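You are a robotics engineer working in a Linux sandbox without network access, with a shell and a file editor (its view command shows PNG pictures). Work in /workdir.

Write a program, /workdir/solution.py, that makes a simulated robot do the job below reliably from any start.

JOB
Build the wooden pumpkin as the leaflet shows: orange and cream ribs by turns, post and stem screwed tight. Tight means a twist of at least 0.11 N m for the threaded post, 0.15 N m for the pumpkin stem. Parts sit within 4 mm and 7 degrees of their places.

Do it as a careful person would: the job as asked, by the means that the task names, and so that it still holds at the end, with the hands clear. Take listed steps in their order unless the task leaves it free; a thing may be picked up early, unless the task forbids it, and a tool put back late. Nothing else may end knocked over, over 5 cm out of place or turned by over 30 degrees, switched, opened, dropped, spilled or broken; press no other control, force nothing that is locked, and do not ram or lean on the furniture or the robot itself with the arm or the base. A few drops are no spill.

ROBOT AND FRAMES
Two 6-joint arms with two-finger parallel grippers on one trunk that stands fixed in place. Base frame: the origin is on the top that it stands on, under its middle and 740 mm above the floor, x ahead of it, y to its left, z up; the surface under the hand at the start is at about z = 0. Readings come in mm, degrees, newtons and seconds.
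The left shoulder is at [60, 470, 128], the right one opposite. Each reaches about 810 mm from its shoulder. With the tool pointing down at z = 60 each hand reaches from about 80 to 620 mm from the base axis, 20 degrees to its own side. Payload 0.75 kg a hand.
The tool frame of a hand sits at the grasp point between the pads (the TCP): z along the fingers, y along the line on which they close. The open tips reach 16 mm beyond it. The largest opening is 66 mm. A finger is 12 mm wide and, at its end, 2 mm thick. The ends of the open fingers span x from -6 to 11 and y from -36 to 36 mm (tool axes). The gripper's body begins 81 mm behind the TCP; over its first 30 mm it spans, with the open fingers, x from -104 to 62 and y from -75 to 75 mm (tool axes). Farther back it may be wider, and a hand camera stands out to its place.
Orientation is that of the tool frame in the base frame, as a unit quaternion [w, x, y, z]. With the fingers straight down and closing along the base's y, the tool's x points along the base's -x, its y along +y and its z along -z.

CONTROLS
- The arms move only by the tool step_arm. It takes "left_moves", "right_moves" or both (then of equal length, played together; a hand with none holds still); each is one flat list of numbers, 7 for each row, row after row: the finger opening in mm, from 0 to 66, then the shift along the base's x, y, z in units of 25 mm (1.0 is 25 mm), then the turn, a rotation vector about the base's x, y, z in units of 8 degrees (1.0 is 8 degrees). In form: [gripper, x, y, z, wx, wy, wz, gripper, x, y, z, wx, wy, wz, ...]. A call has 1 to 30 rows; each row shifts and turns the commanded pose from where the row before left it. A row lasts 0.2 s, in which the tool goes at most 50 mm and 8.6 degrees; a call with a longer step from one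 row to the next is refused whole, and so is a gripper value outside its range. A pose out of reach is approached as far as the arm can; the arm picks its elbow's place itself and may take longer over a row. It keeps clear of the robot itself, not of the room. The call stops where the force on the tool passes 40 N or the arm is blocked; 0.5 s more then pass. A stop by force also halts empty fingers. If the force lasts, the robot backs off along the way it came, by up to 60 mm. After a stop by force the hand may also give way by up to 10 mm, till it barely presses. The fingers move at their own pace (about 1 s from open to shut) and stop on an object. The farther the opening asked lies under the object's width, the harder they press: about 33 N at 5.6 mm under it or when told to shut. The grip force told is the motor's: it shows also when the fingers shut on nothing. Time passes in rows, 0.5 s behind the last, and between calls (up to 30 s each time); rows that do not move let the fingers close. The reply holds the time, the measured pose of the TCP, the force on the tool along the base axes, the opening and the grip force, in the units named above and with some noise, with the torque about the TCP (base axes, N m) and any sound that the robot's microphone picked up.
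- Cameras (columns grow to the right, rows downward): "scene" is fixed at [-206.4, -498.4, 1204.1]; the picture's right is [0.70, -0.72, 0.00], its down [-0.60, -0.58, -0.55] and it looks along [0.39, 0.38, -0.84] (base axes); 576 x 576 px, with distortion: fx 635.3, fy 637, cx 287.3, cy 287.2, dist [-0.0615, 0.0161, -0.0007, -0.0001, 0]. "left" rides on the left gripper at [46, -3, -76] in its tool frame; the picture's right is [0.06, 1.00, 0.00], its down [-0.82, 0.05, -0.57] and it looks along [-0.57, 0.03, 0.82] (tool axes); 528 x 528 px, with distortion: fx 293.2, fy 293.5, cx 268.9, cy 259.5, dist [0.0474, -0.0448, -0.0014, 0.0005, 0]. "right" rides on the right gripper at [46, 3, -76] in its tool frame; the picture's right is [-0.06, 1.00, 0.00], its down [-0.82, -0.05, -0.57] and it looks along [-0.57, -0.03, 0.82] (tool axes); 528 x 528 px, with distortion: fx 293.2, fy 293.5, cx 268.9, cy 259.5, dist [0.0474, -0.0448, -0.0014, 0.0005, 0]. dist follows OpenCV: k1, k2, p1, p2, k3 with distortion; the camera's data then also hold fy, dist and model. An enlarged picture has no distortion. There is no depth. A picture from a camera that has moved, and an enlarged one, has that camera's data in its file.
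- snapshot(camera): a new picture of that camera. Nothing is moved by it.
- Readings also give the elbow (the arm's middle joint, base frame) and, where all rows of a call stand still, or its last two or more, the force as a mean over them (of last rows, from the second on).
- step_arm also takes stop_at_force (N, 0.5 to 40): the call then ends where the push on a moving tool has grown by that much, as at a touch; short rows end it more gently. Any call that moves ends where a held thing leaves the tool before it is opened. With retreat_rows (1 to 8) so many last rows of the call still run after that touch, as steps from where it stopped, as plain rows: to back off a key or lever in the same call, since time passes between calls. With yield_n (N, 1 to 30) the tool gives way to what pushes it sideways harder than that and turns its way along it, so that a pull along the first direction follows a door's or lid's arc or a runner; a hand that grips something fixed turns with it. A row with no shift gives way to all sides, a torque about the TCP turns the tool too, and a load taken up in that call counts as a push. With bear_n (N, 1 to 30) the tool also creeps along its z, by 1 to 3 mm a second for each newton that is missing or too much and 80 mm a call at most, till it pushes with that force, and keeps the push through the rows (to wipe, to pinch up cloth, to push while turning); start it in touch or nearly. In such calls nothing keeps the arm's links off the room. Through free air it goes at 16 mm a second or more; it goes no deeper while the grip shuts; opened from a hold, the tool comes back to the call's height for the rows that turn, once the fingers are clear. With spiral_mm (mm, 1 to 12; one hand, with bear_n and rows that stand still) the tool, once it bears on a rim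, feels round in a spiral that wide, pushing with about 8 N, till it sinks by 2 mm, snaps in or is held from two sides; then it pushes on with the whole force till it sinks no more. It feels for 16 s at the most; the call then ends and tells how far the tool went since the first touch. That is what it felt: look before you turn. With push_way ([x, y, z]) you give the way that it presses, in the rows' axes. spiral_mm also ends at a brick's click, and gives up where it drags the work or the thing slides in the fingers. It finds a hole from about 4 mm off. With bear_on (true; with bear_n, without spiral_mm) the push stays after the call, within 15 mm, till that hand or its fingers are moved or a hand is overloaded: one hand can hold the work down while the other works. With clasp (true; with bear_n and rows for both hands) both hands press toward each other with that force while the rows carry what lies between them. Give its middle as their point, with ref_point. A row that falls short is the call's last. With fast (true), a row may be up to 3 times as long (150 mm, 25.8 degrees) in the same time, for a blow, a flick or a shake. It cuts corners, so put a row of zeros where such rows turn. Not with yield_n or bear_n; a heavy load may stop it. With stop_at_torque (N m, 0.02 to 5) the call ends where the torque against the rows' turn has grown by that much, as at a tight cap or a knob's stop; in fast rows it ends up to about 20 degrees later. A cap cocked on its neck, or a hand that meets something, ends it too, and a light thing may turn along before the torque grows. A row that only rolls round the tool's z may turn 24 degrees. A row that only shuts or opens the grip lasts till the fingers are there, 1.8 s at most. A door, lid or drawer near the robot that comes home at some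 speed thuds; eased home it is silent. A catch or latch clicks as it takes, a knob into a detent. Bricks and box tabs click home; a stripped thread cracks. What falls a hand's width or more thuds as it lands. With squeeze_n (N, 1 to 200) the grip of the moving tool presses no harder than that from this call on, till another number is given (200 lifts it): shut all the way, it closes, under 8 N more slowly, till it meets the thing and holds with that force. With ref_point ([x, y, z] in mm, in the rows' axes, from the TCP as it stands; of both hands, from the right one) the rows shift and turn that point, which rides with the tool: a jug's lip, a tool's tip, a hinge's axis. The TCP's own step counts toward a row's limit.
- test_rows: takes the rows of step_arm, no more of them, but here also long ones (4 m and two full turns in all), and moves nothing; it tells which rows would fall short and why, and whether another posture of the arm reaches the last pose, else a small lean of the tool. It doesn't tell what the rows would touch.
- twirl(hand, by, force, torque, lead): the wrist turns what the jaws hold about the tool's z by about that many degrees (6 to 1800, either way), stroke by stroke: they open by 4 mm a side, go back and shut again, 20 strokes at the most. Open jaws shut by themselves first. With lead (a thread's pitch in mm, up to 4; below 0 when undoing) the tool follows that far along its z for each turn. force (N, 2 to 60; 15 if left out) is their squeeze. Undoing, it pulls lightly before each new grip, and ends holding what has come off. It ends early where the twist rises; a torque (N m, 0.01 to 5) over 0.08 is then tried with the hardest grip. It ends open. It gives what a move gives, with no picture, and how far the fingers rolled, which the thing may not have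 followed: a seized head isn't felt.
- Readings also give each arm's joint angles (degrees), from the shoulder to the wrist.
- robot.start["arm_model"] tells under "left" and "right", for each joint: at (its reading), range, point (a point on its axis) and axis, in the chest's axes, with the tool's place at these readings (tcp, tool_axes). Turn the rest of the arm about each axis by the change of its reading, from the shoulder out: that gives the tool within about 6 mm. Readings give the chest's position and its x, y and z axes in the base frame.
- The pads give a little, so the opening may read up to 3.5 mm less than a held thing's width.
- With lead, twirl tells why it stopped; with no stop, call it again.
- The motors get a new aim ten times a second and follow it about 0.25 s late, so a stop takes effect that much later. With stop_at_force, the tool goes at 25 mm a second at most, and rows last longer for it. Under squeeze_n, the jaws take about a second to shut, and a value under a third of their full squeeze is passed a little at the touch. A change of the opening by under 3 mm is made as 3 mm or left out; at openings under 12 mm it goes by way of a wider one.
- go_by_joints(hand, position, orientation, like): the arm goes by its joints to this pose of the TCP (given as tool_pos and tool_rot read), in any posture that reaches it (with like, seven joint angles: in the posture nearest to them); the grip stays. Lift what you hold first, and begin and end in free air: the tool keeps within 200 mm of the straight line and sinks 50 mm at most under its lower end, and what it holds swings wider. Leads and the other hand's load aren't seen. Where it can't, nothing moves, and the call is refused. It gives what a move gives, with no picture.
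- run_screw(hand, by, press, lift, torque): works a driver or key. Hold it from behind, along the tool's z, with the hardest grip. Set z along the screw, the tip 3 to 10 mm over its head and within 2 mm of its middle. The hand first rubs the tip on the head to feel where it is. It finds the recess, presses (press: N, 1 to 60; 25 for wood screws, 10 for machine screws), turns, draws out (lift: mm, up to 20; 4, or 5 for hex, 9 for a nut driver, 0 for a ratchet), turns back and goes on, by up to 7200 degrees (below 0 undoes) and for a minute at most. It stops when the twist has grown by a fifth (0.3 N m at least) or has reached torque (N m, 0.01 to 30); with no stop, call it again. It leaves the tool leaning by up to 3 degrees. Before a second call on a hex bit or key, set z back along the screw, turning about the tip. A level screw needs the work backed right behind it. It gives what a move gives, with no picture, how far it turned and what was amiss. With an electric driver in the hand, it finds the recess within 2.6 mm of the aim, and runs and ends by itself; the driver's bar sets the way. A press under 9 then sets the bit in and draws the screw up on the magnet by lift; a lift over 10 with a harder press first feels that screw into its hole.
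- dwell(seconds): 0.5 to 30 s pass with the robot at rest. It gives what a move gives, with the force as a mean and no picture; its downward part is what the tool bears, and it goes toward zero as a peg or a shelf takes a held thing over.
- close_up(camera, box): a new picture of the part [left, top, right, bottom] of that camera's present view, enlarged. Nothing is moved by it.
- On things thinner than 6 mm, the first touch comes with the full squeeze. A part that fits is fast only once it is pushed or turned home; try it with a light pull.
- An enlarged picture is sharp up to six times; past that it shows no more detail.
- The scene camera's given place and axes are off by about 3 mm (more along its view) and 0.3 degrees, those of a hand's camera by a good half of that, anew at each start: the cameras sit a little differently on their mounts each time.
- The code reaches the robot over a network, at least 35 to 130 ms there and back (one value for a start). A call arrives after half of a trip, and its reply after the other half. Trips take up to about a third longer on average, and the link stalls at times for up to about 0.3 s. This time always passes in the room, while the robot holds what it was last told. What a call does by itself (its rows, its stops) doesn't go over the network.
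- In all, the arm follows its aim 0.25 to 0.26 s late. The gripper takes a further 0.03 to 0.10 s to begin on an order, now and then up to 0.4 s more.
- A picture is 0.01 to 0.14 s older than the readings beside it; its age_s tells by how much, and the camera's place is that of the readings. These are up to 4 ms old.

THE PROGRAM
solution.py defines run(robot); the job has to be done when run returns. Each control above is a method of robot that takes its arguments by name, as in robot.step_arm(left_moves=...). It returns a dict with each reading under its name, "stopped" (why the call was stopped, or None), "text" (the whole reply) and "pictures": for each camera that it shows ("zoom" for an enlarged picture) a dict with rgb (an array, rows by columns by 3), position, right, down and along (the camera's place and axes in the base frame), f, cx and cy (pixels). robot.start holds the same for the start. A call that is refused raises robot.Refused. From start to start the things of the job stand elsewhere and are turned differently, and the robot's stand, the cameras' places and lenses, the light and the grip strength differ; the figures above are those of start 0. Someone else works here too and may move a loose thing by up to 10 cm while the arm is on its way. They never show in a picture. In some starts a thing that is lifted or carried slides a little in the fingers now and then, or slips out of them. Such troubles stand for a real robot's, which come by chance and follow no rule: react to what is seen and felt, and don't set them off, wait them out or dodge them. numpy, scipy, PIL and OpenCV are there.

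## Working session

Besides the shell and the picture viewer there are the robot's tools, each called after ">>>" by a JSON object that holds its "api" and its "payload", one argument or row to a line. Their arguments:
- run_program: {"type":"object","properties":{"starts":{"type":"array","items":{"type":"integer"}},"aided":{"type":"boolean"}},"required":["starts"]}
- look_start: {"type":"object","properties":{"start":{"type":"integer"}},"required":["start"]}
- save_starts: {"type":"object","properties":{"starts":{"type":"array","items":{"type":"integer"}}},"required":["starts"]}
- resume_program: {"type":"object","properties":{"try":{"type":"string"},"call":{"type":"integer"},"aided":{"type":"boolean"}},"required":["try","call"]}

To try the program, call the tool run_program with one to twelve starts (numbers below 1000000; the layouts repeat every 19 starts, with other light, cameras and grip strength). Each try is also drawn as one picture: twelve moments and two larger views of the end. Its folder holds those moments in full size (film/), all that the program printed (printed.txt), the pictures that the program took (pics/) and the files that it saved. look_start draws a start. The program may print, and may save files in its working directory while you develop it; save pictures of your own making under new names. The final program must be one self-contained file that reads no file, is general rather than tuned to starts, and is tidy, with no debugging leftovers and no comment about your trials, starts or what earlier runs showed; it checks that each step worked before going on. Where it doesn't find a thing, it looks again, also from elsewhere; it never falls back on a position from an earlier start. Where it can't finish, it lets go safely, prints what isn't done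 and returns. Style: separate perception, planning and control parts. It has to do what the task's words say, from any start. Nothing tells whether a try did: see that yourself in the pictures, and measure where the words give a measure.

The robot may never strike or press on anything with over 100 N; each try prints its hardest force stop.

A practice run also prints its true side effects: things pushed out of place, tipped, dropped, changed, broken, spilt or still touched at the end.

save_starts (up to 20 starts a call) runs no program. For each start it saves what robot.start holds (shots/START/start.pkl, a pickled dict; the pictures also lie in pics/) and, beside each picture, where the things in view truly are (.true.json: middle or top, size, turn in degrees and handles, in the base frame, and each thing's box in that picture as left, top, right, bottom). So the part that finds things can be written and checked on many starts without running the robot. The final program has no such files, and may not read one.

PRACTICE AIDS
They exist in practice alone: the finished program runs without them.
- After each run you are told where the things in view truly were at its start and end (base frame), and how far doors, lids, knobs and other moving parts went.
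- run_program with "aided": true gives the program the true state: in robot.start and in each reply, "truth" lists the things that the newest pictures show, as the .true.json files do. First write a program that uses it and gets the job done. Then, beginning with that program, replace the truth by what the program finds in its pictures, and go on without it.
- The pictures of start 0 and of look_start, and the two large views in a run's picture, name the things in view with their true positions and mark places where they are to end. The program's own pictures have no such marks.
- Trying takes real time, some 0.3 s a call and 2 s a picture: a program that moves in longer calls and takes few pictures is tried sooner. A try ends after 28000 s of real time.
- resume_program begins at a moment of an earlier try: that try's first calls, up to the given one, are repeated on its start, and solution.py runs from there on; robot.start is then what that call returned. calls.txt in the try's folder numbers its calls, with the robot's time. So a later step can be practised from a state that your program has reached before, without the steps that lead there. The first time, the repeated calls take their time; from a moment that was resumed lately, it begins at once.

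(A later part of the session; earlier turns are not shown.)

```bash
cd /workdir && cat src/f_world.py src/g_kinematics.py src/h_planning.py
```

```text
# =====================================================================================
# What is known of the table
# =====================================================================================

Grasp = namedtuple("Grasp", "place width cost firm")


def grasp(x, z, lean, width, cost=0.0, heading=0.0):
    """Both ways round of a grasp that closes along y and comes from above, leaning toward +x."""
    return [Grasp(turn(z=heading) @ shift(x, 0, z) @ turn(y=180 + lean) @ turn(z=flip), width,
                  cost + (min(abs(lean), 90) / 35) ** 2, True) for flip in (0, 180)]


def rescue_grasps(shape, spots, necks):
    """Grasps that serve only to lift a fallen plate and to pass it to the other hand.

    They take its faces from any side at the `spots`, or else its edges with the fingertips at the `necks`:
    x, z, the angle to x at which the fingers close, and the width there.
    """
    faces = [Grasp(shift(x, 0, z) @ turn(y=lean) @ turn(z=flip) @ shift(z=-6), 6, 6.0, False)
             for x, z in spots for lean in range(0, 360, 30) for flip in (0, 180)]
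    edges = [Grasp(shift(x, 0, z) @ turn(y=-across) @ turn(x=side) @ turn(z=flip) @ shift(z=1.5 - 6 * abs(np.sin(lean * DEG)))
                   @ turn(y=lean) @ shift(z=-16), width, 10.0 + (lean / 22) ** 2, False)
             for x, z, across, width in necks for side in (90, -90) for flip in (90, -90) for lean in (0, -22, 22, -44, 44)]
    return [grasp for grasp in faces + edges if (shape.distance(carry(grasp.place, PALM[:, :3])) > PALM[:, 3]).all()]


def spun(rest, step=15):
    return [turn(z=angle) @ rest for angle in range(0, 360, step)]


class Kind:
    """What is known of a sort of thing.

    `rests` are the poses in which it stays on the table, and `slots` the radius, the mouths' heights and
    the number of its slots.
    A turned part looks much the same in all its `flips`.
    A part's `tip` goes in first, `depth` deep. A `round` part may be turned at will; it is screwed down the last bit.
    """

    def __init__(self, shapes, rests, grasps=(), tip=(0, 0, 0), depth=0.0, round=False, slots=None):
        self.shapes, self.rests, self.grasps, self.slots = shapes, rests, sum(grasps, []), slots
        self.firm_grasps = [grasp for grasp in self.grasps if grasp.firm]
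        self.tip, self.depth, self.round = np.array(tip, float), depth, round
        self.turns = spun(np.eye(4)) if round else [np.eye(4)]
        middle = shapes[0].middle
        self.flips = [np.eye(4)] + [shift(*2 * middle) @ turn(x=180)] * (bool(grasps) and isinstance(shapes[0], Lathe))
        self.entry = depth - round * THREAD_TRAVEL
        points = np.concatenate([shape.points for shape in shapes])
        self.points = points[np.unique(np.round(points / 9), axis=0, return_index=True)[1]]


BASE_KIND = Kind([BASE, STUD], [shift(z=BASE_TOP)], slots=(SLOT_RADIUS, [0], 8))
PLATE_RESTS = spun(shift(z=3) @ turn(x=90), 12) + spun(shift(z=3) @ turn(x=-90), 12)
RIB_KIND = Kind([RIB], PLATE_RESTS, [
    *(grasp(-8, 117, lean, 6) for lean in (-30, -20, -10, 0, 10, 20, 30)),
    *(grasp(9, 108, lean, 6, 0.2) for lean in (10, 20, 30, 40, 50)),
    *(grasp(25, 86, lean, 6, 0.6) for lean in (40, 55, 70)),
    *(grasp(-28, 116, lean, 6, 1.0) for lean in (-45, -30, -15)),
    grasp(31, 58, 90, 6, 3.0), grasp(14, 17, 135, 6, 3.0),
    rescue_grasps(RIB, [(0, -4), (14, 16), (28, 44), (27, 78), (10, 105), (-20, 115), (-45, 109)],
                  [(0, -8, 0, 27.8), (22.5, 27, -27, 25), (29.6, 58, -4, 26.1), (24.4, 85, 20, 26.1), (7, 107, 54, 25),
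                   (-18, 115.4, 84, 24.3)])],
    tip=(0, 0, -RIB_TENON), depth=RIB_TENON)
LEAF_KIND = Kind([LEAF], PLATE_RESTS, [
    *(grasp(20, 35, lean, 6) for lean in (-20, -10, 0, 10, 20)),
    *(grasp(27, 32, lean, 6, 0.3) for lean in (30, 45, 60)),
    *(grasp(16 + lean / 5, 49, lean, 6, 2.0) for lean in (-10, 5, 20)),
    grasp(33, 24, 90, 6, 2.0), grasp(43, 17, 105, 6, 3.0), grasp(0, 0, 180, 6, 3.0), grasp(-2, -3, 215, 6, 3.0),
    rescue_grasps(LEAF, [(0, 0), (17, 38), (33, 24)], [(0, -6, 0, 9), (6.5, 10, -38, 12)])],
    tip=(0, 0, -LEAF_TENON), depth=LEAF_TENON)
POST_KIND = Kind([POST, POST_STUD], spun(shift(z=10) @ turn(y=90), 10), [
    *(grasp(0, 114, lean, 20) for lean in (0, 10, 20, 30)),
    *(grasp(8, height, lean, 20, 1.0) for height in (45, 75) for lean in (60, 75, 90)),
    grasp(6, 20, 90, 20, 3.0), grasp(6, 20, 125, 20, 3.0), grasp(6, 108, 50, 20, 3.0), grasp(8, 108, 90, 20, 3.0)],
    depth=STUD_HEIGHT, round=True)
STEM_KIND = Kind([STEM], [np.eye(4), *spun(shift(z=12.5) @ turn(y=96), 24)], [
    *(grasp(0, 25, lean, 23) for lean in (0, 10, 20, 30)),
    *(grasp(7, 14, lean, 24, 1.0) for lean in (45, 60, 75, 90, 105, 120, 135))],
    depth=POST_HEIGHT - CROWN_SEAT - CROWN_HEIGHT, round=True)
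CROWN_KIND = Kind([CROWN], [np.eye(4), shift(z=CROWN_HEIGHT) @ turn(x=180)], [
    grasp(8 * np.sin(lean * DEG), 13 + 8 * np.cos(lean * DEG), lean, 58, 0, heading)
    for heading in np.arange(0, 360, 11.25) for lean in (0, 15, 30, 45, 90, 180)],
    tip=(0, 0, CROWN_RECESS), depth=POST_HEIGHT - POST_WOOD, slots=(LEAF_RADIUS, [CROWN_HEIGHT, CROWN_RECESS], 2))


class Thing:
    """A part, a holder or the base. Things that stand in another one, or are held, ride on its frame.

    A part is `askew` if it neither sits in a place of its own nor lies flat on the table.
    """

    def __init__(self, name, kind, material, holder=None, along=0.0, height=0.0):
        self.name, self.kind, self.material = name, kind, material
        self.holder, self.home = holder, shift(0, along * HOLDER_PITCH, height)
        self.frame = Frame(self.home, holder and holder.frame)
        self.bodies = [Body(shape, self.frame, None if count else material) for count, shape in enumerate(kind.shapes)]
        self.body, self.askew = self.bodies[0], False

    def world(self):
        return self.frame.world()

    def points(self):
        return carry(self.world(), self.kind.points)


class World:
    """The things of the job, as far as they have been found, and the fixed obstacles."""

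    def __init__(self, shoulders):
        self.base = Thing("base", BASE_KIND, "walnut")
        self.holders = long_rack, short_rack, block = [
            Thing(name, Kind([shape], spun(np.eye(4), 12)), "pine")
            for name, shape in (("long rack", LONG_RACK), ("short rack", SHORT_RACK), ("leaf block", LEAF_BLOCK))]
        self.ribs = [Thing(f"{colour} rib", RIB_KIND, colour, rack, start + k, HOLDER_TOP)
                     for rack, start, colours in ((long_rack, -2, "orange orange cream cream"),
                                                  (short_rack, -1.5, "orange cream orange cream"))
                     for k, colour in enumerate(colours.split())]
        self.leaves = [Thing("leaf", LEAF_KIND, "green", block, along, HOLDER_TOP) for along in (-0.5, 0.5)]
        self.post = Thing("post", POST_KIND, "walnut", long_rack, 2, POST_FOOT)
        self.crown, self.stem = Thing("crown", CROWN_KIND, "green"), Thing("stem", STEM_KIND, "bark")
        self.things = [self.base, *self.holders, *self.ribs, *self.leaves, self.post, self.crown, self.stem]
        self.missing, self.mounted = self.standing(), {}
        pedestal = Lathe([(105, 0), (105, 20), (72, 30), (62, 150)], spacing=20, sides=12)
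        self.fixtures = [Body(Lathe([(48, 0), (48, 70), (26, 90), (26, 900)], spacing=40, sides=12), Frame(np.eye(4))),
                         *(Body(pedestal, Frame(shift(x, y))) for x, y, _ in shoulders)]

    def place_leaflet(self, outline):
        self.fixtures[3:] = [Body(Prism(outline, 0, LEAFLET_HEIGHT, spacing=40), Frame(np.eye(4)), "paper")]

    def standing(self):
        """The things that are neither held nor in another one."""
        return [thing for thing in self.things if thing.frame.parent is None]

    def unmount(self, thing):
        thing.askew |= thing.frame.parent is not None
        thing.frame.attach(None)
        self.mounted.pop(thing, None)

    def lose(self, thing):
        self.unmount(thing)
        if thing not in self.missing:
            self.missing.append(thing)

    def group(self, thing):
        """A thing and all that rides on it."""
        return [thing] + [other for other in self.things if other is not thing and thing.frame in other.frame.chain()]

    def carrier(self, thing):
        """The thing that stands on the table and bears this one; else this one."""
        return next((other for other in self.things if other.frame is thing.frame.chain()[-1]), thing)

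    def rests(self, thing):
        """Whether a thing lies on the table or on something else."""
        points = thing.points()
        distances = [body.shape.distance(carry(inverse(body.world()), points)).min()
                     for body in self.bodies(without=self.group(thing))]
        return points[:, 2].min() > -6 and min(points[:, 2].min(), *distances) < 8

    def bodies(self, without=()):
        return self.fixtures + [body for thing in self.things for body in thing.bodies
                                if thing not in without and self.carrier(thing) not in self.missing]


# =====================================================================================
# Planning: the arm's kinematics
# =====================================================================================

def spins(axis, angles):
    """Poses that turn by these angles about y (axis 1) or z (axis 2)."""
    a, b = (axis + 1) % 3, (axis + 2) % 3
    result = np.zeros(np.shape(angles) + (4, 4))
    result[..., axis, axis] = result[..., 3, 3] = 1
    result[..., a, a] = result[..., b, b] = np.cos(angles * DEG)
    result[..., b, a] = np.sin(angles * DEG)
    result[..., a, b] = -result[..., b, a]
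    return result


class Chain:
    """Waist, shoulder, elbow and a three-joint wrist. The methods take one posture or pose, or many."""
    AXES = (2, 1, 1, 2, 1, 2)
    MOST_SWING, LEAST_BEND, LEAST_WRIST_BEND = 74.5, 20.0, 20.0

    def __init__(self, model, chest):
        used = [k for k, axis in enumerate(model["axis"]) if any(axis)]
        points = np.array(model["point"])[used] + chest
        self.shoulder, self.foot = points[1], np.eye(4)
        waist, lean = bearing(points[4] - points[1]), model["at"][1]
        self.upper = (points[2] - points[1]) @ (turn(z=waist) @ turn(y=lean))[:3, :3] * [1, 0, 1]
        self.fore, self.palm = length(points[4] - points[2]), length(model["tcp"] + chest - points[4])
        self.steps = [shift(*self.shoulder), np.eye(4), shift(*self.upper), shift(z=self.fore), np.eye(4),
                      shift(z=self.palm)]
        self.outward = np.sign(self.shoulder[1])
        self.low, self.high = (np.array(model["range"])[used] + [4, -4]).T
        self.low[0], self.high[0] = -self.MOST_SWING, self.MOST_SWING
        self.low[2], self.low[4] = self.LEAST_BEND, self.LEAST_WRIST_BEND

    def links(self, joints):
        """The poses of the six links; the last one is the tool's."""
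        result, link = [], self.foot
        for axis, step, angles in zip(self.AXES, self.steps, np.moveaxis(np.asarray(joints, float), -1, 0)):
            link = link @ step @ spins(axis, angles)
            result.append(link)
        return np.stack(result, -3)

    def tool(self, joints):
        return self.links(joints)[..., 5, :, :]

    def solve(self, tools):
        """The joints for poses of the tool, with the elbow up. Poses out of reach give a stretched arm."""
        tools = inverse(self.foot) @ tools
        wrist = tools[..., :3, 3] - self.palm * tools[..., :3, 2] - self.shoulder
        upper, crook, span = length(self.upper), np.arctan2(self.upper[0], self.upper[2]), length(wrist)
        bend = np.arccos(np.clip((span ** 2 - upper ** 2 - self.fore ** 2) / (2 * upper * self.fore), -1, 1))
        lean = (np.arctan2(length(wrist[..., :2]), wrist[..., 2])
                - np.arctan2(self.fore * np.sin(bend), upper + self.fore * np.cos(bend)))
        waist = np.arctan2(wrist[..., 1], wrist[..., 0])
        rest = np.swapaxes(spins(2, waist / DEG) @ spins(1, (lean + bend) / DEG), -1, -2) @ tools
        return np.stack([waist, lean - crook, bend + crook, np.arctan2(rest[..., 1, 2], rest[..., 0, 2]),
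                         np.arccos(np.clip(rest[..., 2, 2], -1, 1)),
                         np.arctan2(rest[..., 2, 1], -rest[..., 2, 0])], -1) / DEG

    def room(self, joints):
        """How many degrees the nearest joint is from its limit."""
        return np.minimum(joints - self.low, self.high - joints).min(-1)

    def axes(self, links):
        return np.stack([links[..., k, :3, axis] for k, axis in enumerate(self.AXES)], -2)

    def loads(self, joints):
        """The torque of the arm's weight on each joint, in N m."""
        links = self.links(joints)
        places, result = links[..., :3, 3], 0
        gripper = (places[..., 4, :] + places[..., 5, :]) / 2
        for place, weight, bearers in ((places[..., 2, :], 8, 2), (places[..., 4, :], 6, 3), (gripper, 8, 5)):
            moments = np.cross(place[..., None, :] - places, -weight * UP / 1000)
            result = result + (moments * self.axes(links)).sum(-1) * (np.arange(6) < bearers)
        return result


class Calibration:
    """How an arm truly is: its joints' offsets, their give under load, its camera's mount and the place of its foot."""
    SPREAD = np.array([1e-3, 0.5, 0.5, 3, 3, 3] + [1e-3, 0.025, 0.03, 0.25, 0.25, 1e-3] + [1.7] * 3 + [0.17] * 3
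                      + [9, 5, 2.5, 0.2, 0.5, 0.9])

    def __init__(self, nominal, mount):
        self.chain, self.given_mount, self.sightings = copy.copy(nominal), mount, []
        self.adopt(np.zeros(len(self.SPREAD)))

    def adopt(self, values):
        self.values, self.mount = values, self.given_mount @ from_twist(values[12:18])
        self.chain.foot = shift(*self.chain.shoulder) @ from_twist(values[18:]) @ shift(*-self.chain.shoulder)

    def true(self, read):
        return read + self.values[:6] + self.values[6:12] * self.chain.loads(read)

    def read(self, true):
        guess = true - self.values[:6]
        return guess + true - self.true(guess)

    def learn(self, read, camera, covariance):
        """Fit the arm to all the poses in which its camera has been seen, this one included."""
        weight = np.linalg.inv(np.linalg.cholesky(covariance + np.diag([0.3] * 3 + [0.1] * 3) ** 2))
        self.sightings.append((read, inverse(camera), weight))

        def misfits(values):
            self.adopt(values * self.SPREAD)
            return np.concatenate([values] + [weight @ to_twist(back @ self.chain.tool(self.true(read)) @ self.mount)
                                              for read, back, weight in self.sightings])

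        misfits(least_squares(misfits, self.values / self.SPREAD, loss="soft_l1", f_scale=2.5, max_nfev=12).x)


# =====================================================================================
# Planning: clear paths, viewpoints and grasps
# =====================================================================================

LEVERS = np.array([8.0, 8.0, 7.0, 3.5, 4.5, 2.0])


def hand_balls(opening):
    """The gripper as balls (x, y, z, radius) in the tool frame."""
    finger = FINGER + [0, opening / 2, 0, 0]
    return np.r_[PALM, finger, finger * [1, -1, 1, 1]]


def placed(balls, places):
    """The balls in each of these poses."""
    middles = balls[:, :3] @ np.swapaxes(places[..., :3, :3], -1, -2) + places[..., None, :3, 3]
    return np.concatenate([middles, np.broadcast_to(balls[:, 3:], middles.shape[:-1] + (1,))], -1)


def arm_balls(chain, joints, opening):
    links = chain.links(joints)
    return np.concatenate([placed(UPPER_ARM, links[..., 1, :, :]), placed(FOREARM, links[..., 2, :, :]),
                           placed(hand_balls(opening), links[..., 5, :, :])], -2)


def gaps(balls, others):
    """The least gap between each set of balls and the other set, or the other sets one by one."""
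    squares = ((balls[..., :3] ** 2).sum(-1)[..., None] + (others[..., :3] ** 2).sum(-1)[..., None, :]
               - 2 * balls[..., :3] @ np.swapaxes(others[..., :3], -1, -2))
    return (np.sqrt(np.maximum(squares, 0)) - balls[..., 3:] - others[..., None, :, 3]).min((-1, -2))


def travel_length(joints):
    """About how far the hand goes when the joints change by so much."""
    return length(joints * LEVERS)


def between(start, goal, step):
    count = int(travel_length(goal - start) / step) + 2
    return start + np.linspace(0, 1, count)[:, None] * (goal - start)


class Space:
    """The room that an arm has among some bodies and the other arm's balls, with the points of its load."""
    FAR, MARGIN = 40.0, 22.0
    TABLE_WIDTH, TABLE_DEPTH, SIDE_HEIGHT, FLOOR = 590.0, 740.0, 230.0, -4.0

    def __init__(self, chain, opening, bodies, others, load=np.zeros((0, 3))):
        self.chain, self.opening, self.others = chain, opening, others
        self.load = np.c_[load, np.ones(len(load))]
        self.bodies = [(body.shape, inverse(body.world()), carry(body.world(), body.shape.middle)) for body in bodies]

    def clearance(self, joints):
        joints = np.atleast_2d(joints)
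        balls = np.concatenate([arm_balls(self.chain, joints, self.opening), placed(self.load, self.chain.tool(joints))], 1)
        upper, balls = balls[:, :len(UPPER_ARM)], balls[:, len(UPPER_ARM):]
        x, y, z, radius = np.moveaxis(balls, -1, 0)
        sides = np.maximum(self.TABLE_WIDTH - np.abs(y), z - self.SIDE_HEIGHT)
        room = np.minimum(np.min([z - self.FLOOR, self.TABLE_DEPTH - x, sides], 0) - radius, self.FAR)
        for shape, into, middle in self.bodies:
            near = length(balls[..., :3] - middle) - radius - shape.radius < room
            if near.any():
                room[near] = np.minimum(room[near], shape.distance(carry(into, balls[near, :3])) - radius[near])
        room = np.minimum(room.min(1), gaps(balls[:, len(FOREARM):], upper))
        return np.minimum(room, gaps(balls, self.others)) if len(self.others) else room

    def path(self, start, goal, random):
        """Postures from start to goal that keep clear, less so near cramped ends; None if none are found."""
        ends = np.array([start, goal])
        end_room = self.clearance(ends) - 2

        def clear(one, other):
            for joints in (between(one, other, 45.0), between(one, other, 8.0)):
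                need = (end_room + 0.12 * travel_length(joints[:, None] - ends)).min(1)
                if (self.clearance(joints) < np.minimum(need, self.MARGIN)).any():
                    return False
            return True

        corners = [start, goal] if clear(start, goal) else self._explore(start, goal, clear, random)
        if corners is None:
            return None
        for _ in range(30 if len(corners) > 2 else 0):
            dense = [joints for pair in zip(corners, corners[1:]) for joints in between(*pair, 60.0)[:-1]] + [goal]
            one, other = sorted(random.integers(len(dense), size=2))
            if other > one + 1 and clear(dense[one], dense[other]):
                corners = dense[:one + 1] + dense[other:]
        return np.concatenate([between(*pair, 4.0)[:-1] for pair in zip(corners, corners[1:])] + [[goal]])

    def _explore(self, start, goal, clear, random):
        """Grow trees of clear moves from both ends till they meet."""
        trees = [[(start, None)], [(goal, None)]]

        def nearest(tree, joints):
            return tree[np.argmin(travel_length(np.array([node[0] for node in tree]) - joints))]

        def branch(node):
            return [] if node is None else [node[0]] + branch(node[1])

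        for count in range(900):
            tree, other = trees[count % 2], trees[1 - count % 2]
            aim = tree[random.integers(len(tree))][0] + random.normal(size=6) * random.choice([15, 50, 120]) / LEVERS
            aim = np.clip(aim + random.random() * np.array([0, -14, 5, 0, 9, 0]), self.chain.low, self.chain.high)
            parent = nearest(tree, aim)
            if clear(parent[0], aim):
                tree.append((aim, parent))
                meeting = nearest(other, aim)
                if clear(aim, meeting[0]):
                    corners = branch(tree[-1])[::-1] + branch(meeting)
                    return corners[::-1] if count % 2 else corners
        return None


def straight(chain, start, goal):
    """Postures that take the tool along the straight line between two poses."""
    twist = to_twist(inverse(start) @ goal)
    parts = np.linspace(0, 1, int(length(twist) / 2) + 2)
    return chain.solve(np.array([start @ from_twist(part * twist) for part in parts]))


def strain(chain, joints):
    """A cost that grows toward the joints' limits and is infinite beyond them."""
    room = chain.room(joints)
    return np.where(room < 0, np.inf, (np.maximum(18 - room, 0) / 10) ** 2)


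def viewpoints(chain, mount, target, distances, elevations, rolls=(0,)):
    """The postures in which the hand's camera has the target just beyond the open fingers, and the tool's poses."""
    tools = np.array([
        shift(*target) @ turn(z=heading) @ turn(y=90 + elevation) @ turn(z=roll) @ shift(z=-distance) @ turn(y=12)
        @ shift(*-mount[:3, 3]) for heading in range(0, 360, 15) for elevation in elevations
        for distance in distances for roll in rolls])
    joints = chain.solve(tools)
    reached = chain.room(joints) > 3
    return joints[reached], tools[reached]


def opening_for(grasp):
    return min(OPEN, grasp.width + 20)


Hold = namedtuple("Hold", "cost grasp place joints")
BACK_OFF = shift(z=-42)


def holds(chain, kind, grasps, places, rise):
    """For each grasp, the ways that an arm can hold a part at one of the places, come there and lift it; best first."""
    places = np.array([place @ spin for place in places for spin in kind.turns])
    tools = places[None] @ np.array([grasp.place for grasp in grasps])[:, None]
    joints = chain.solve(np.array([tools, tools @ BACK_OFF, shift(z=rise) @ tools]))
    costs = strain(chain, joints).mean(0) + (joints[0, ..., 5] / 130) ** 2 + (joints[0, ..., 3] / 100) ** 2
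    costs[np.abs(joints - joints[0]).max((0, -1)) > 45] = np.inf
    return [[Hold(costs[g, p], grasp, places[p], joints[:, g, p]) for p in np.argsort(costs[g]) if costs[g, p] < np.inf]
            for g, grasp in enumerate(grasps)]


def clear_hold(choices, chain, bodies):
    """The best of some holds, all with one grasp. The less room the hand has, the more a hold costs."""
    if not choices:
        return None
    space = Space(chain, opening_for(choices[0].grasp), bodies, ())
    room = space.clearance(np.concatenate([hold.joints[:2] for hold in choices])).reshape(-1, 2).min(1)
    return min((hold._replace(cost=hold.cost + (max(0, 9 - gap) / 4) ** 2)
                for hold, gap in zip(choices, room) if gap > -3), key=first, default=None)


def leave_room(given, taken):
    """Whether two hands can hold a part by these grasps, come there and leave."""
    hands = [placed(hand_balls(opening_for(grasp)), np.array([grasp.place, grasp.place @ BACK_OFF])).reshape(-1, 4)
             for grasp in (given, taken)]
    return gaps(*hands) > 3


def meetings(giver, given, taker, taken, random):
    """Postures in which two arms hold one part by the grasps `given` and `taken`, and drawn back; best first."""
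    places = np.tile(np.eye(4), (6000, 1, 1))
    places[:, :3, :3] = Rotation.random(len(places), random_state=random).as_matrix()
    places[:, :3, 3] = random.uniform((260, -120, 260), (430, 120, 380), (len(places), 3))
    places = places @ inverse(taken.place)
    giving, taking = (chain.solve(np.array([places @ grasp.place, places @ grasp.place @ BACK_OFF @ BACK_OFF]))
                      for chain, grasp in ((giver, given), (taker, taken)))
    costs = sum(strain(chain, joints).sum(0) + (joints[0, :, 3:] ** 2 / [100 ** 2, 200 ** 2, 130 ** 2]).sum(1)
                + np.where(np.abs(joints[1] - joints[0]).max(1) > 45, np.inf, 0)
                for chain, joints in ((giver, giving), (taker, taking)))
    return [(giving[:, k], taking[:, k]) for k in np.argsort(costs)[:60] if costs[k] < np.inf]


def parking_postures(chain, eye, count=3):
    """Raised postures that hide little of the table from an eye; each shows most of what the ones before hide."""
    postures = np.array([(chain.outward * swing, lean, 68 - lean, 0, 100, 0)
                         for swing in (0, 25, 45, 62) for lean in (-40, -15, 5)], float)
    points = np.concatenate([ground_spots((330, 0), (230, 460), 25) + height * UP for height in (0, 120)])
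    weights = 1 + 4 * (length(points[:, :2] - (240, -30)) < 150)
    hidden = np.array([Blockers(balls=arm_balls(chain, joints, OPEN)).hide(points, eye) for joints in postures])
    chosen, unseen = [], np.ones(len(points), bool)
    for _ in range(count):
        costs = hidden @ (weights * (unseen + 0.05)) + 3 * np.abs(np.abs(postures[:, 0]) - 25) / 25
        chosen.append(next(k for k in np.argsort(costs) if k not in chosen))
        unseen &= hidden[chosen[-1]]
    return postures[chosen]
```

```bash
cd /workdir && cat src/i_control.py src/k_cell.py
```

```text
# =====================================================================================
# Control
# =====================================================================================

class Trouble(Exception):
    """A step did not work."""


class Stop(Trouble):
    """The robot has ended a move early."""


class Arm:
    """Moves one arm. Poses and postures are true ones; the joints' play is taken up ahead of each move."""
    USUAL_PLAY = np.array([0.25, 0.5, 0.3, 0.05, 0.05, 0.2])
    SAG = np.array([0, 0.14, 0.13, 0.5, 0.5, 0])
    SHIFTS = np.mgrid[-1:1.01:0.2, -1:1.01:0.2, -1:1.01:0.2].reshape(3, -1).T
    ROWS, ROW_MM, ROW_DEGREES = 30, 34.0, 7.0

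    def __init__(self, robot, side):
        self.robot, self.side, start = robot, side, robot.start
        self.nominal = Chain(start["arm_model"][side], np.array(start["chest position"]))
        mount = inverse(self._read_pose(start)) @ picture_pose(start["pictures"][side])
        self.calibration = Calibration(self.nominal, mount)
        self.chain, self.tool, self.fix = self.calibration.chain, Frame(np.eye(4)), np.eye(4)
        self.pads, self.eye = Frame(np.eye(4), self.tool), Frame(np.eye(4), self.tool)
        self.part = self.grasp = None
        self.opening, self.most_play = OPEN, self.USUAL_PLAY
        self._note(start)
        self._rebase()

    def _read_pose(self, reply):
        w, x, y, z = reply[f"{self.side}_tool_rot"]
        return pose(Rotation.from_quat([x, y, z, w]).as_matrix(), reply[f"{self.side}_tool_pos"])

    def _note(self, reply):
        self.gap, self.force = reply[f"{self.side}_opening"], np.array(reply[f"{self.side}_ft_force"])
        self.read = self.nominal.solve(self._read_pose(reply))
        self.refresh()

    def _rebase(self):
        """Guess the robot's command, which was set anew, from the readings."""
        self.command, self.in_step = self.read - self.SAG * self.chain.loads(self.read), False
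        self.wanted, self.play, self.owed = self.read, np.zeros(6), np.zeros(6)

    def fall_in_step(self):
        """Make the guessed command the robot's own, so that single joints can be moved alone. Needs free air."""
        if not self.in_step:
            self._rebase()
            tool = self.nominal.tool(self.command)
            try:
                self._note(self.robot.go_by_joints(
                    hand=self.side, position=tool[:3, 3].tolist(), like=np.insert(self.command, 2, 0).tolist(),
                    orientation=np.roll(Rotation.from_matrix(tool[:3, :3]).as_quat(), 1).tolist()))
                self.in_step = True
            except self.robot.Refused:
                pass

    def refresh(self):
        self.joints = self.calibration.true(self.read)
        self.tool.local, self.eye.local = self.fix @ self.chain.tool(self.joints), self.calibration.mount

    def keep_fit(self):
        """Keep what a fit has found of the tool's pose, for the moves nearby."""
        self.fix = self.tool.local @ inverse(self.chain.tool(self.joints))

    def balls(self):
        balls = arm_balls(self.chain, self.joints, self.gap)
        return placed(balls, self.fix)

    def follow(self, path, room=None, pace=1.0):
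        """Go through a dense row of postures, slowly at its ends and where there is little room."""
        tools = self.chain.tool(path)
        turns = Rotation.from_matrix(tools[1:, :3, :3] @ np.swapaxes(tools[:-1, :3, :3], 1, 2)).magnitude() / DEG
        steps = np.maximum(length(np.diff(tools[:, :3, 3], axis=0)), turns * self.ROW_MM / self.ROW_DEGREES) + 1e-6
        gone = np.cumsum(steps) - steps / 2
        speeds = np.minimum(pace * self.ROW_MM, 4 + 0.6 * np.minimum(gone, steps.sum() - gone))
        if room is not None:
            speeds = np.minimum(speeds, np.maximum(6, 1.1 * minimum_filter1d(room, 15)[1:]))
        times = np.r_[0, np.cumsum(steps / speeds)]
        moments = np.linspace(0, times[-1], int(times[-1]) + 2)[1:]
        postures = self.calibration.read(np.array([np.interp(moments, times, joint) for joint in path.T]).T)
        self.ease()
        for group in np.array_split(postures, 1 + len(postures) // (self.ROWS - 1)):
            self._play([self._row(posture) for posture in group] + [self._row(group[-1])])

    def _row(self, wanted):
        play = np.clip(self.play + 6 * (wanted - self.wanted), -self.most_play, self.most_play)
        command = self.command + wanted - self.wanted + play - self.play
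        self.wanted, self.play = wanted, play
        return self._row_to(command)

    def _row_to(self, command):
        before, after = self.nominal.tool([self.command, command])
        self.command = command
        spin = Rotation.from_matrix(after[:3, :3] @ before[:3, :3].T).as_rotvec() / DEG
        return [self.opening, *(after[:3, 3] - before[:3, 3]) / 25, *spin / 8]

    def _play(self, rows):
        try:
            reply = self.robot.step_arm(**{f"{self.side}_moves": [float(value) for row in rows for value in row]})
        except self.robot.Refused as refusal:
            self._rebase()
            raise Trouble(f"the {self.side} arm refused a move: {refusal}") from None
        self._note(reply)
        short = any("out of reach" in key for key in reply)
        if reply["stopped"] or short:
            self._rebase()
        if self.part and not self.holding():
            raise Trouble(f"the {self.part.name} slipped out of the {self.side} hand")
        if reply["stopped"] or short:
            raise Stop(f"the {self.side} arm stopped: {reply['stopped'] or 'out of reach'}")
        return reply

    def holding(self):
        return self.gap > self.grasp.width - max(3.5, 0.3 * self.grasp.width)

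    def grip(self, opening):
        if opening != self.opening:
            self.opening = opening
            self._play([[opening, 0, 0, 0, 0, 0, 0]])

    def take(self, part, grasp):
        """Shut the fingers on a part, which rides on the hand from then on."""
        self.grip(0.0)
        self.grasp = grasp
        if not self.holding() or self.gap > grasp.width + 3:
            self.grip(opening_for(grasp))
            raise Trouble(f"the {self.side} hand missed the {part.name}")
        self.part, self.pads.local = part, np.eye(4)
        part.frame.parent, part.frame.local = self.pads, inverse(grasp.place)

    def let_go(self):
        self.part = None
        self.grip(opening_for(self.grasp))

    def in_hand(self):
        """The pose of the held part in the tool frame."""
        return self.pads.local @ self.part.frame.local

    def held_grasp(self):
        return self.grasp._replace(place=inverse(self.in_hand()))

    def slide(self, place, pace=0.4):
        """Take the tool straight to a pose."""
        path = straight(self.chain, self.chain.tool(self.joints), inverse(self.fix) @ place)
        if self.chain.room(path).min() < min(self.chain.room(path[0]), -2.5) or np.abs(np.diff(path, axis=0)).max() > 20:
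            raise Trouble(f"the {self.side} arm can't go straight there")
        self.follow(path, pace=pace)

    def _joint_slopes(self):
        """How far the commanded joints turn for each mm that the command shifts."""
        start = self.nominal.tool(self.command)
        return self.nominal.solve(np.array([shift(*way) @ start for way in np.eye(3)])) - self.command

    def _point_slopes(self, point):
        """How far a point of the tool goes for each degree of each joint."""
        links = self.chain.links(self.joints)
        return np.cross(self.chain.axes(links), carry(links[5], point) - links[:, :3, 3]) * DEG

    def _shift_command(self, by):
        self.command = self.nominal.solve(shift(*by) @ self.nominal.tool(self.command))
        self._play([[self.opening, *by / 25, 0, 0, 0], [self.opening] + [0] * 6])
        self.wanted = self.read

    def creep(self, step, point=(0, 0, 0), free=False):
        """Shift a point of the tool by a few mm, by that shift of the command which gets it there despite the play.

        What a blocked tool fails to do is owed, and makes it press. In `free` air the step tells how large the play is.
        """
        joint_slopes, point_slopes, by = self._joint_slopes(), self._point_slopes(point), np.array(step, float)
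        for span in (10, 2):
            shifts = by + span * self.SHIFTS
            strains = self.play + shifts @ joint_slopes
            moves = strains - np.clip(strains, -self.most_play, self.most_play)
            best = np.argmin(length(moves @ point_slopes - step) ** 2 + 0.004 * length(shifts - step) ** 2)
            by = shifts[best]
        before, swing = self.read, (strains[best] - moves[best] - self.play) / self.most_play
        self.play = strains[best] - moves[best]
        self._shift_command(by)
        short = moves[best] - (self.read - before)
        blocked = not free and (self.read - before) @ point_slopes @ step < 0.5 * length(step) ** 2
        self.owed = (self.owed + short) * blocked
        if free:
            self.play = self.play / self.most_play
            self.most_play = np.clip(self.most_play + 0.5 * short * swing / (swing ** 2 + 2), 0.03, 1.0)
            self.play = self.play * self.most_play

    def overtravel(self):
        """How many mm lower the tool would be if nothing held it up."""
        return -self.owed @ self._point_slopes((0, 0, 0))[:, 2]

    def touch_down(self, most=6.0):
        """Go on along the fingers till their tips rest lightly on something."""
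        for _ in range(int(most / 1.5)):
            self.creep(1.5 * self.tool.world()[:3, 2])
            if self.overtravel() > 2:
                break
        self.ease()

    def ease(self):
        """Take most of the pressure off."""
        by, strain = -0.5 * self.owed @ self._point_slopes((0, 0, 0)), self.play + self.owed
        self.owed, self.wanted = np.zeros(6), self.read
        if length(by) > 1.5:
            self.play = np.clip(strain + by @ self._joint_slopes(), -self.most_play, self.most_play)
            self._shift_command(by)

    def roll(self, to, step=20.0):
        """Turn the last joint alone to an angle. Gives the torque that it then bears, friction included."""
        count = int(abs(to - self.command[5]) / step) + 1
        commands = [np.r_[self.command[:5], angle] for angle in np.linspace(self.command[5], to, count + 1)[1:]]
        reply = self._play([[self.opening, 0, 0, 0, *self._row_to(command)[4:]] for command in commands])
        return -self.tool.world()[:3, 2] @ reply[f"{self.side}_ft_torque"]

    def glide(self, goal, point=(0, 0, 0), within=0.6, stride=3.0, free=True):
        """Take a point of the tool to a goal nearby, in small steps that keep to the straight line."""
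        start = carry(self.tool.world(), point)
        count = int(length(goal - start) / stride) + 1
        for part in [*np.arange(1, count) / count, *np.ones(6)]:
            miss = start + part * (goal - start) - carry(self.tool.world(), point)
            if part == 1 and length(miss * [1, 1, 0.5]) < within:
                return
            self.creep(miss * min(1, 1.5 * stride / length(miss)), point, free)

    def settle(self, place, point=(0, 0, 0), within=0.6):
        """Bring the tool to a pose nearby, most precisely at one of its points."""
        off = to_twist(inverse(self.tool.world()) @ place)
        if length(off[3:]) > 1.3 or length(off[:3]) > 12:
            self.slide(place, pace=0.25)
        self.glide(carry(place, point), point, within, stride=6.0)


# =====================================================================================
# Control: the two arms among the things
# =====================================================================================

def from_above(ways):
    return ways[:, 2] ** 4


def from_side(ways):
    return length(ways[:, :2])


class Cell:
    """Moves the arms clear of all things and of each other, and takes them where they can see."""
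    LOOKOUTS = [(x, y * side) for x, y in ((230, 130), (430, 130), (430, 380), (210, 330)) for side in (1, -1)]

    def __init__(self, robot):
        self.arms = [Arm(robot, side) for side in ("left", "right")]
        self.world = World([arm.chain.shoulder for arm in self.arms])
        self.eyes = Eyes(robot, self.world, self.arms)
        self.parks = {arm: parking_postures(arm.chain, self.eyes.scene.lens.eye()) for arm in self.arms}
        self.random = np.random.default_rng(0)

    def other(self, arm):
        return self.arms[1 - self.arms.index(arm)]

    @staticmethod
    def nearest(arms, point):
        return min(arms, key=lambda arm: length(arm.chain.shoulder[:2] - point[:2]))

    def space(self, arm, others=None):
        load = carry(arm.in_hand(), arm.part.kind.points) if arm.part else np.zeros((0, 3))
        return Space(arm.chain, arm.gap, self.world.bodies(without=[arm.part]),
                     self.other(arm).balls() if others is None else others, load)

    def go(self, arm, goal):
        """Take an arm to a posture if there is a clear way; say whether there is."""
        arm.fall_in_step()
        if travel_length(goal - arm.joints) < 15:
            return True
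        space = self.space(arm)
        path = space.path(arm.joints, goal, self.random)
        if path is not None:
            arm.fix = np.eye(4)
            arm.follow(path, space.clearance(path))
        return path is not None

    def park(self, arm, choice=0):
        """Take an arm up and out to its side; with a load it stays over the table."""
        goals = np.roll(self.parks[arm], -choice, 0)
        if arm.part:
            goals[:, 0] = -15 * arm.chain.outward
        if not any(self.go(arm, goal) for goal in goals):
            raise Trouble(f"the {arm.side} arm finds no clear way")

    def travel(self, arm, goal):
        """Take an arm to a posture. The other one, if it is empty, makes way."""
        other = self.other(arm)
        if other.part or gaps(arm_balls(arm.chain, goal, arm.gap), other.balls()) > Space.MARGIN:
            if self.go(arm, goal):
                return
        if not other.part:
            self.park(other)
            if self.go(arm, goal):
                return
        raise Trouble(f"the {arm.side} arm finds no clear way")

    def vantages(self, arm, points, near, others=None, facing=None, distances=(180, 230, 300)):
        """Postures from which the arm's camera sees the points, best first.

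        They should be `near` a posture, clear of the balls `others`, and look a way that `facing` rates highly.
        """
        target, mount = points.mean(0), arm.calibration.mount
        joints, tools = viewpoints(arm.chain, mount, target, distances, (20, 35, 50, 65, 80))
        room = self.space(arm, others).clearance(joints) if len(joints) else np.zeros(0)
        joints, eyes = joints[room > 25], (tools @ mount)[room > 25, :3, 3]
        blockers = Blockers(self.world.bodies(), self.other(arm).balls())
        scores = np.array([1 - blockers.hide(points, eye).mean() for eye in eyes]) * (230 / length(eyes - target)) ** 0.5
        if facing is not None:
            scores *= 0.3 + facing(unit(target - eyes))
        return joints[np.argsort(travel_length(joints - near) / 4000 + strain(arm.chain, joints) / 30 - scores)]

    def look_toward(self, arm, points, **wishes):
        """Take an empty hand to its best vantage on some points; say whether it has one."""
        vantages = self.vantages(arm, points, arm.joints, **wishes)
        if len(vantages):
            arm.grip(OPEN)
            self.travel(arm, vantages[0])
        return len(vantages) > 0

    def survey(self):
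        """Find the things on the table, and learn how the arms and cameras truly stand."""
        for arm in self.arms:
            self.park(arm)
        self.eyes.note_leaflet()
        self.search_by_scene()
        if self.world.base in self.world.missing:
            raise Trouble("the base is not to be seen")
        for arm in self.arms:
            self.calibrate(arm)
        if not self.eyes.aim_scene():
            raise Trouble("the base is not where it was")
        self.take_stock()

    def calibrate(self, arm, wanted=6):
        """Look at the base in postures that differ much."""
        base = self.world.base
        joints, tools = viewpoints(arm.chain, arm.calibration.mount, base.world()[:3, 3], (240, 290),
                                   (45, 60, 75), (-60, 0, 60))
        good = (self.space(arm).clearance(joints) > 35) & (arm.chain.room(joints) > 8)
        joints, steepness = joints[good], -(tools @ arm.calibration.mount)[good, 2, 2]
        merits, apart = steepness - length(joints[:, 3:]) / 1000, np.full(len(joints), np.inf)
        arm.calibration.sightings.clear()
        for _ in range(2 * wanted):
            goal = joints[np.argmax(merits)]
            self.travel(arm, goal)
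            if self.eyes.sight_base(arm) and len(arm.calibration.sightings) == wanted:
                return self.park(arm)
            merits = apart = np.minimum(apart, length((joints - goal) * [2, 2, 2, 1, 1.5, 0.6]))
        raise Trouble(f"the {arm.side} hand's camera does not show the base")

    def take_stock(self):
        """See that the things on the table are still where they were, and look for those that are not.

        A stray part is too small for the scene camera to tell how it lies, so a hand's camera has to see it too.
        """
        world, eyes = self.world, self.eyes
        for thing in world.standing():
            if thing not in world.missing and not thing.askew and eyes.in_sight(thing):
                if not eyes.confirm([eyes.scene], thing, [thing.world()]):
                    world.lose(thing)
        strays = [thing for thing in world.missing if thing.kind.grasps]
        self.search_by_scene()
        for part in set(strays) & set(world.standing()):
            world.lose(part)
        self.search_by_hands()
        self.search_by_scene()

    def search_by_scene(self):
        """Look for missing things with the scene camera, and with the arms out of its way in several postures."""
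        for choice in range(3):
            if self.world.missing:
                for arm in self.arms:
                    self.park(arm, choice)
                self.eyes.find(self.eyes.scene)

    def search_by_hands(self):
        """Look for missing things from above: where they were last seen, and then all over the table."""
        free = [arm for arm in self.arms if not arm.part]
        for middle in [thing.world()[:2, 3] for thing in self.world.missing] + self.LOOKOUTS:
            if self.world.missing and free:
                arm = self.nearest(free, middle)
                for joints in self.lookouts(arm, middle)[:1]:
                    arm.grip(OPEN)
                    self.travel(arm, joints)
                    self.eyes.find(self.eyes.cameras[arm], (middle, (190, 190)))

    def lookouts(self, arm, middle):
        """Good postures, in a chance order, for looking at a part of the table along with the scene camera."""
        spots, eye = ground_spots(middle, (60, 60), 30) + 50 * UP, self.eyes.scene.lens.eye()
        joints = self.vantages(arm, spots, arm.joints, distances=(300, 360),
                               facing=lambda ways: length(np.cross(ways, unit(spots[0] - eye))) * -ways[:, 2])
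        hidden = [Blockers(balls=arm_balls(arm.chain, posture, OPEN)).hide(spots, eye).mean() for posture in joints]
        return joints[np.argsort(hidden + np.arange(len(joints)) / 60 + 0.15 * self.random.random(len(joints)))]
```

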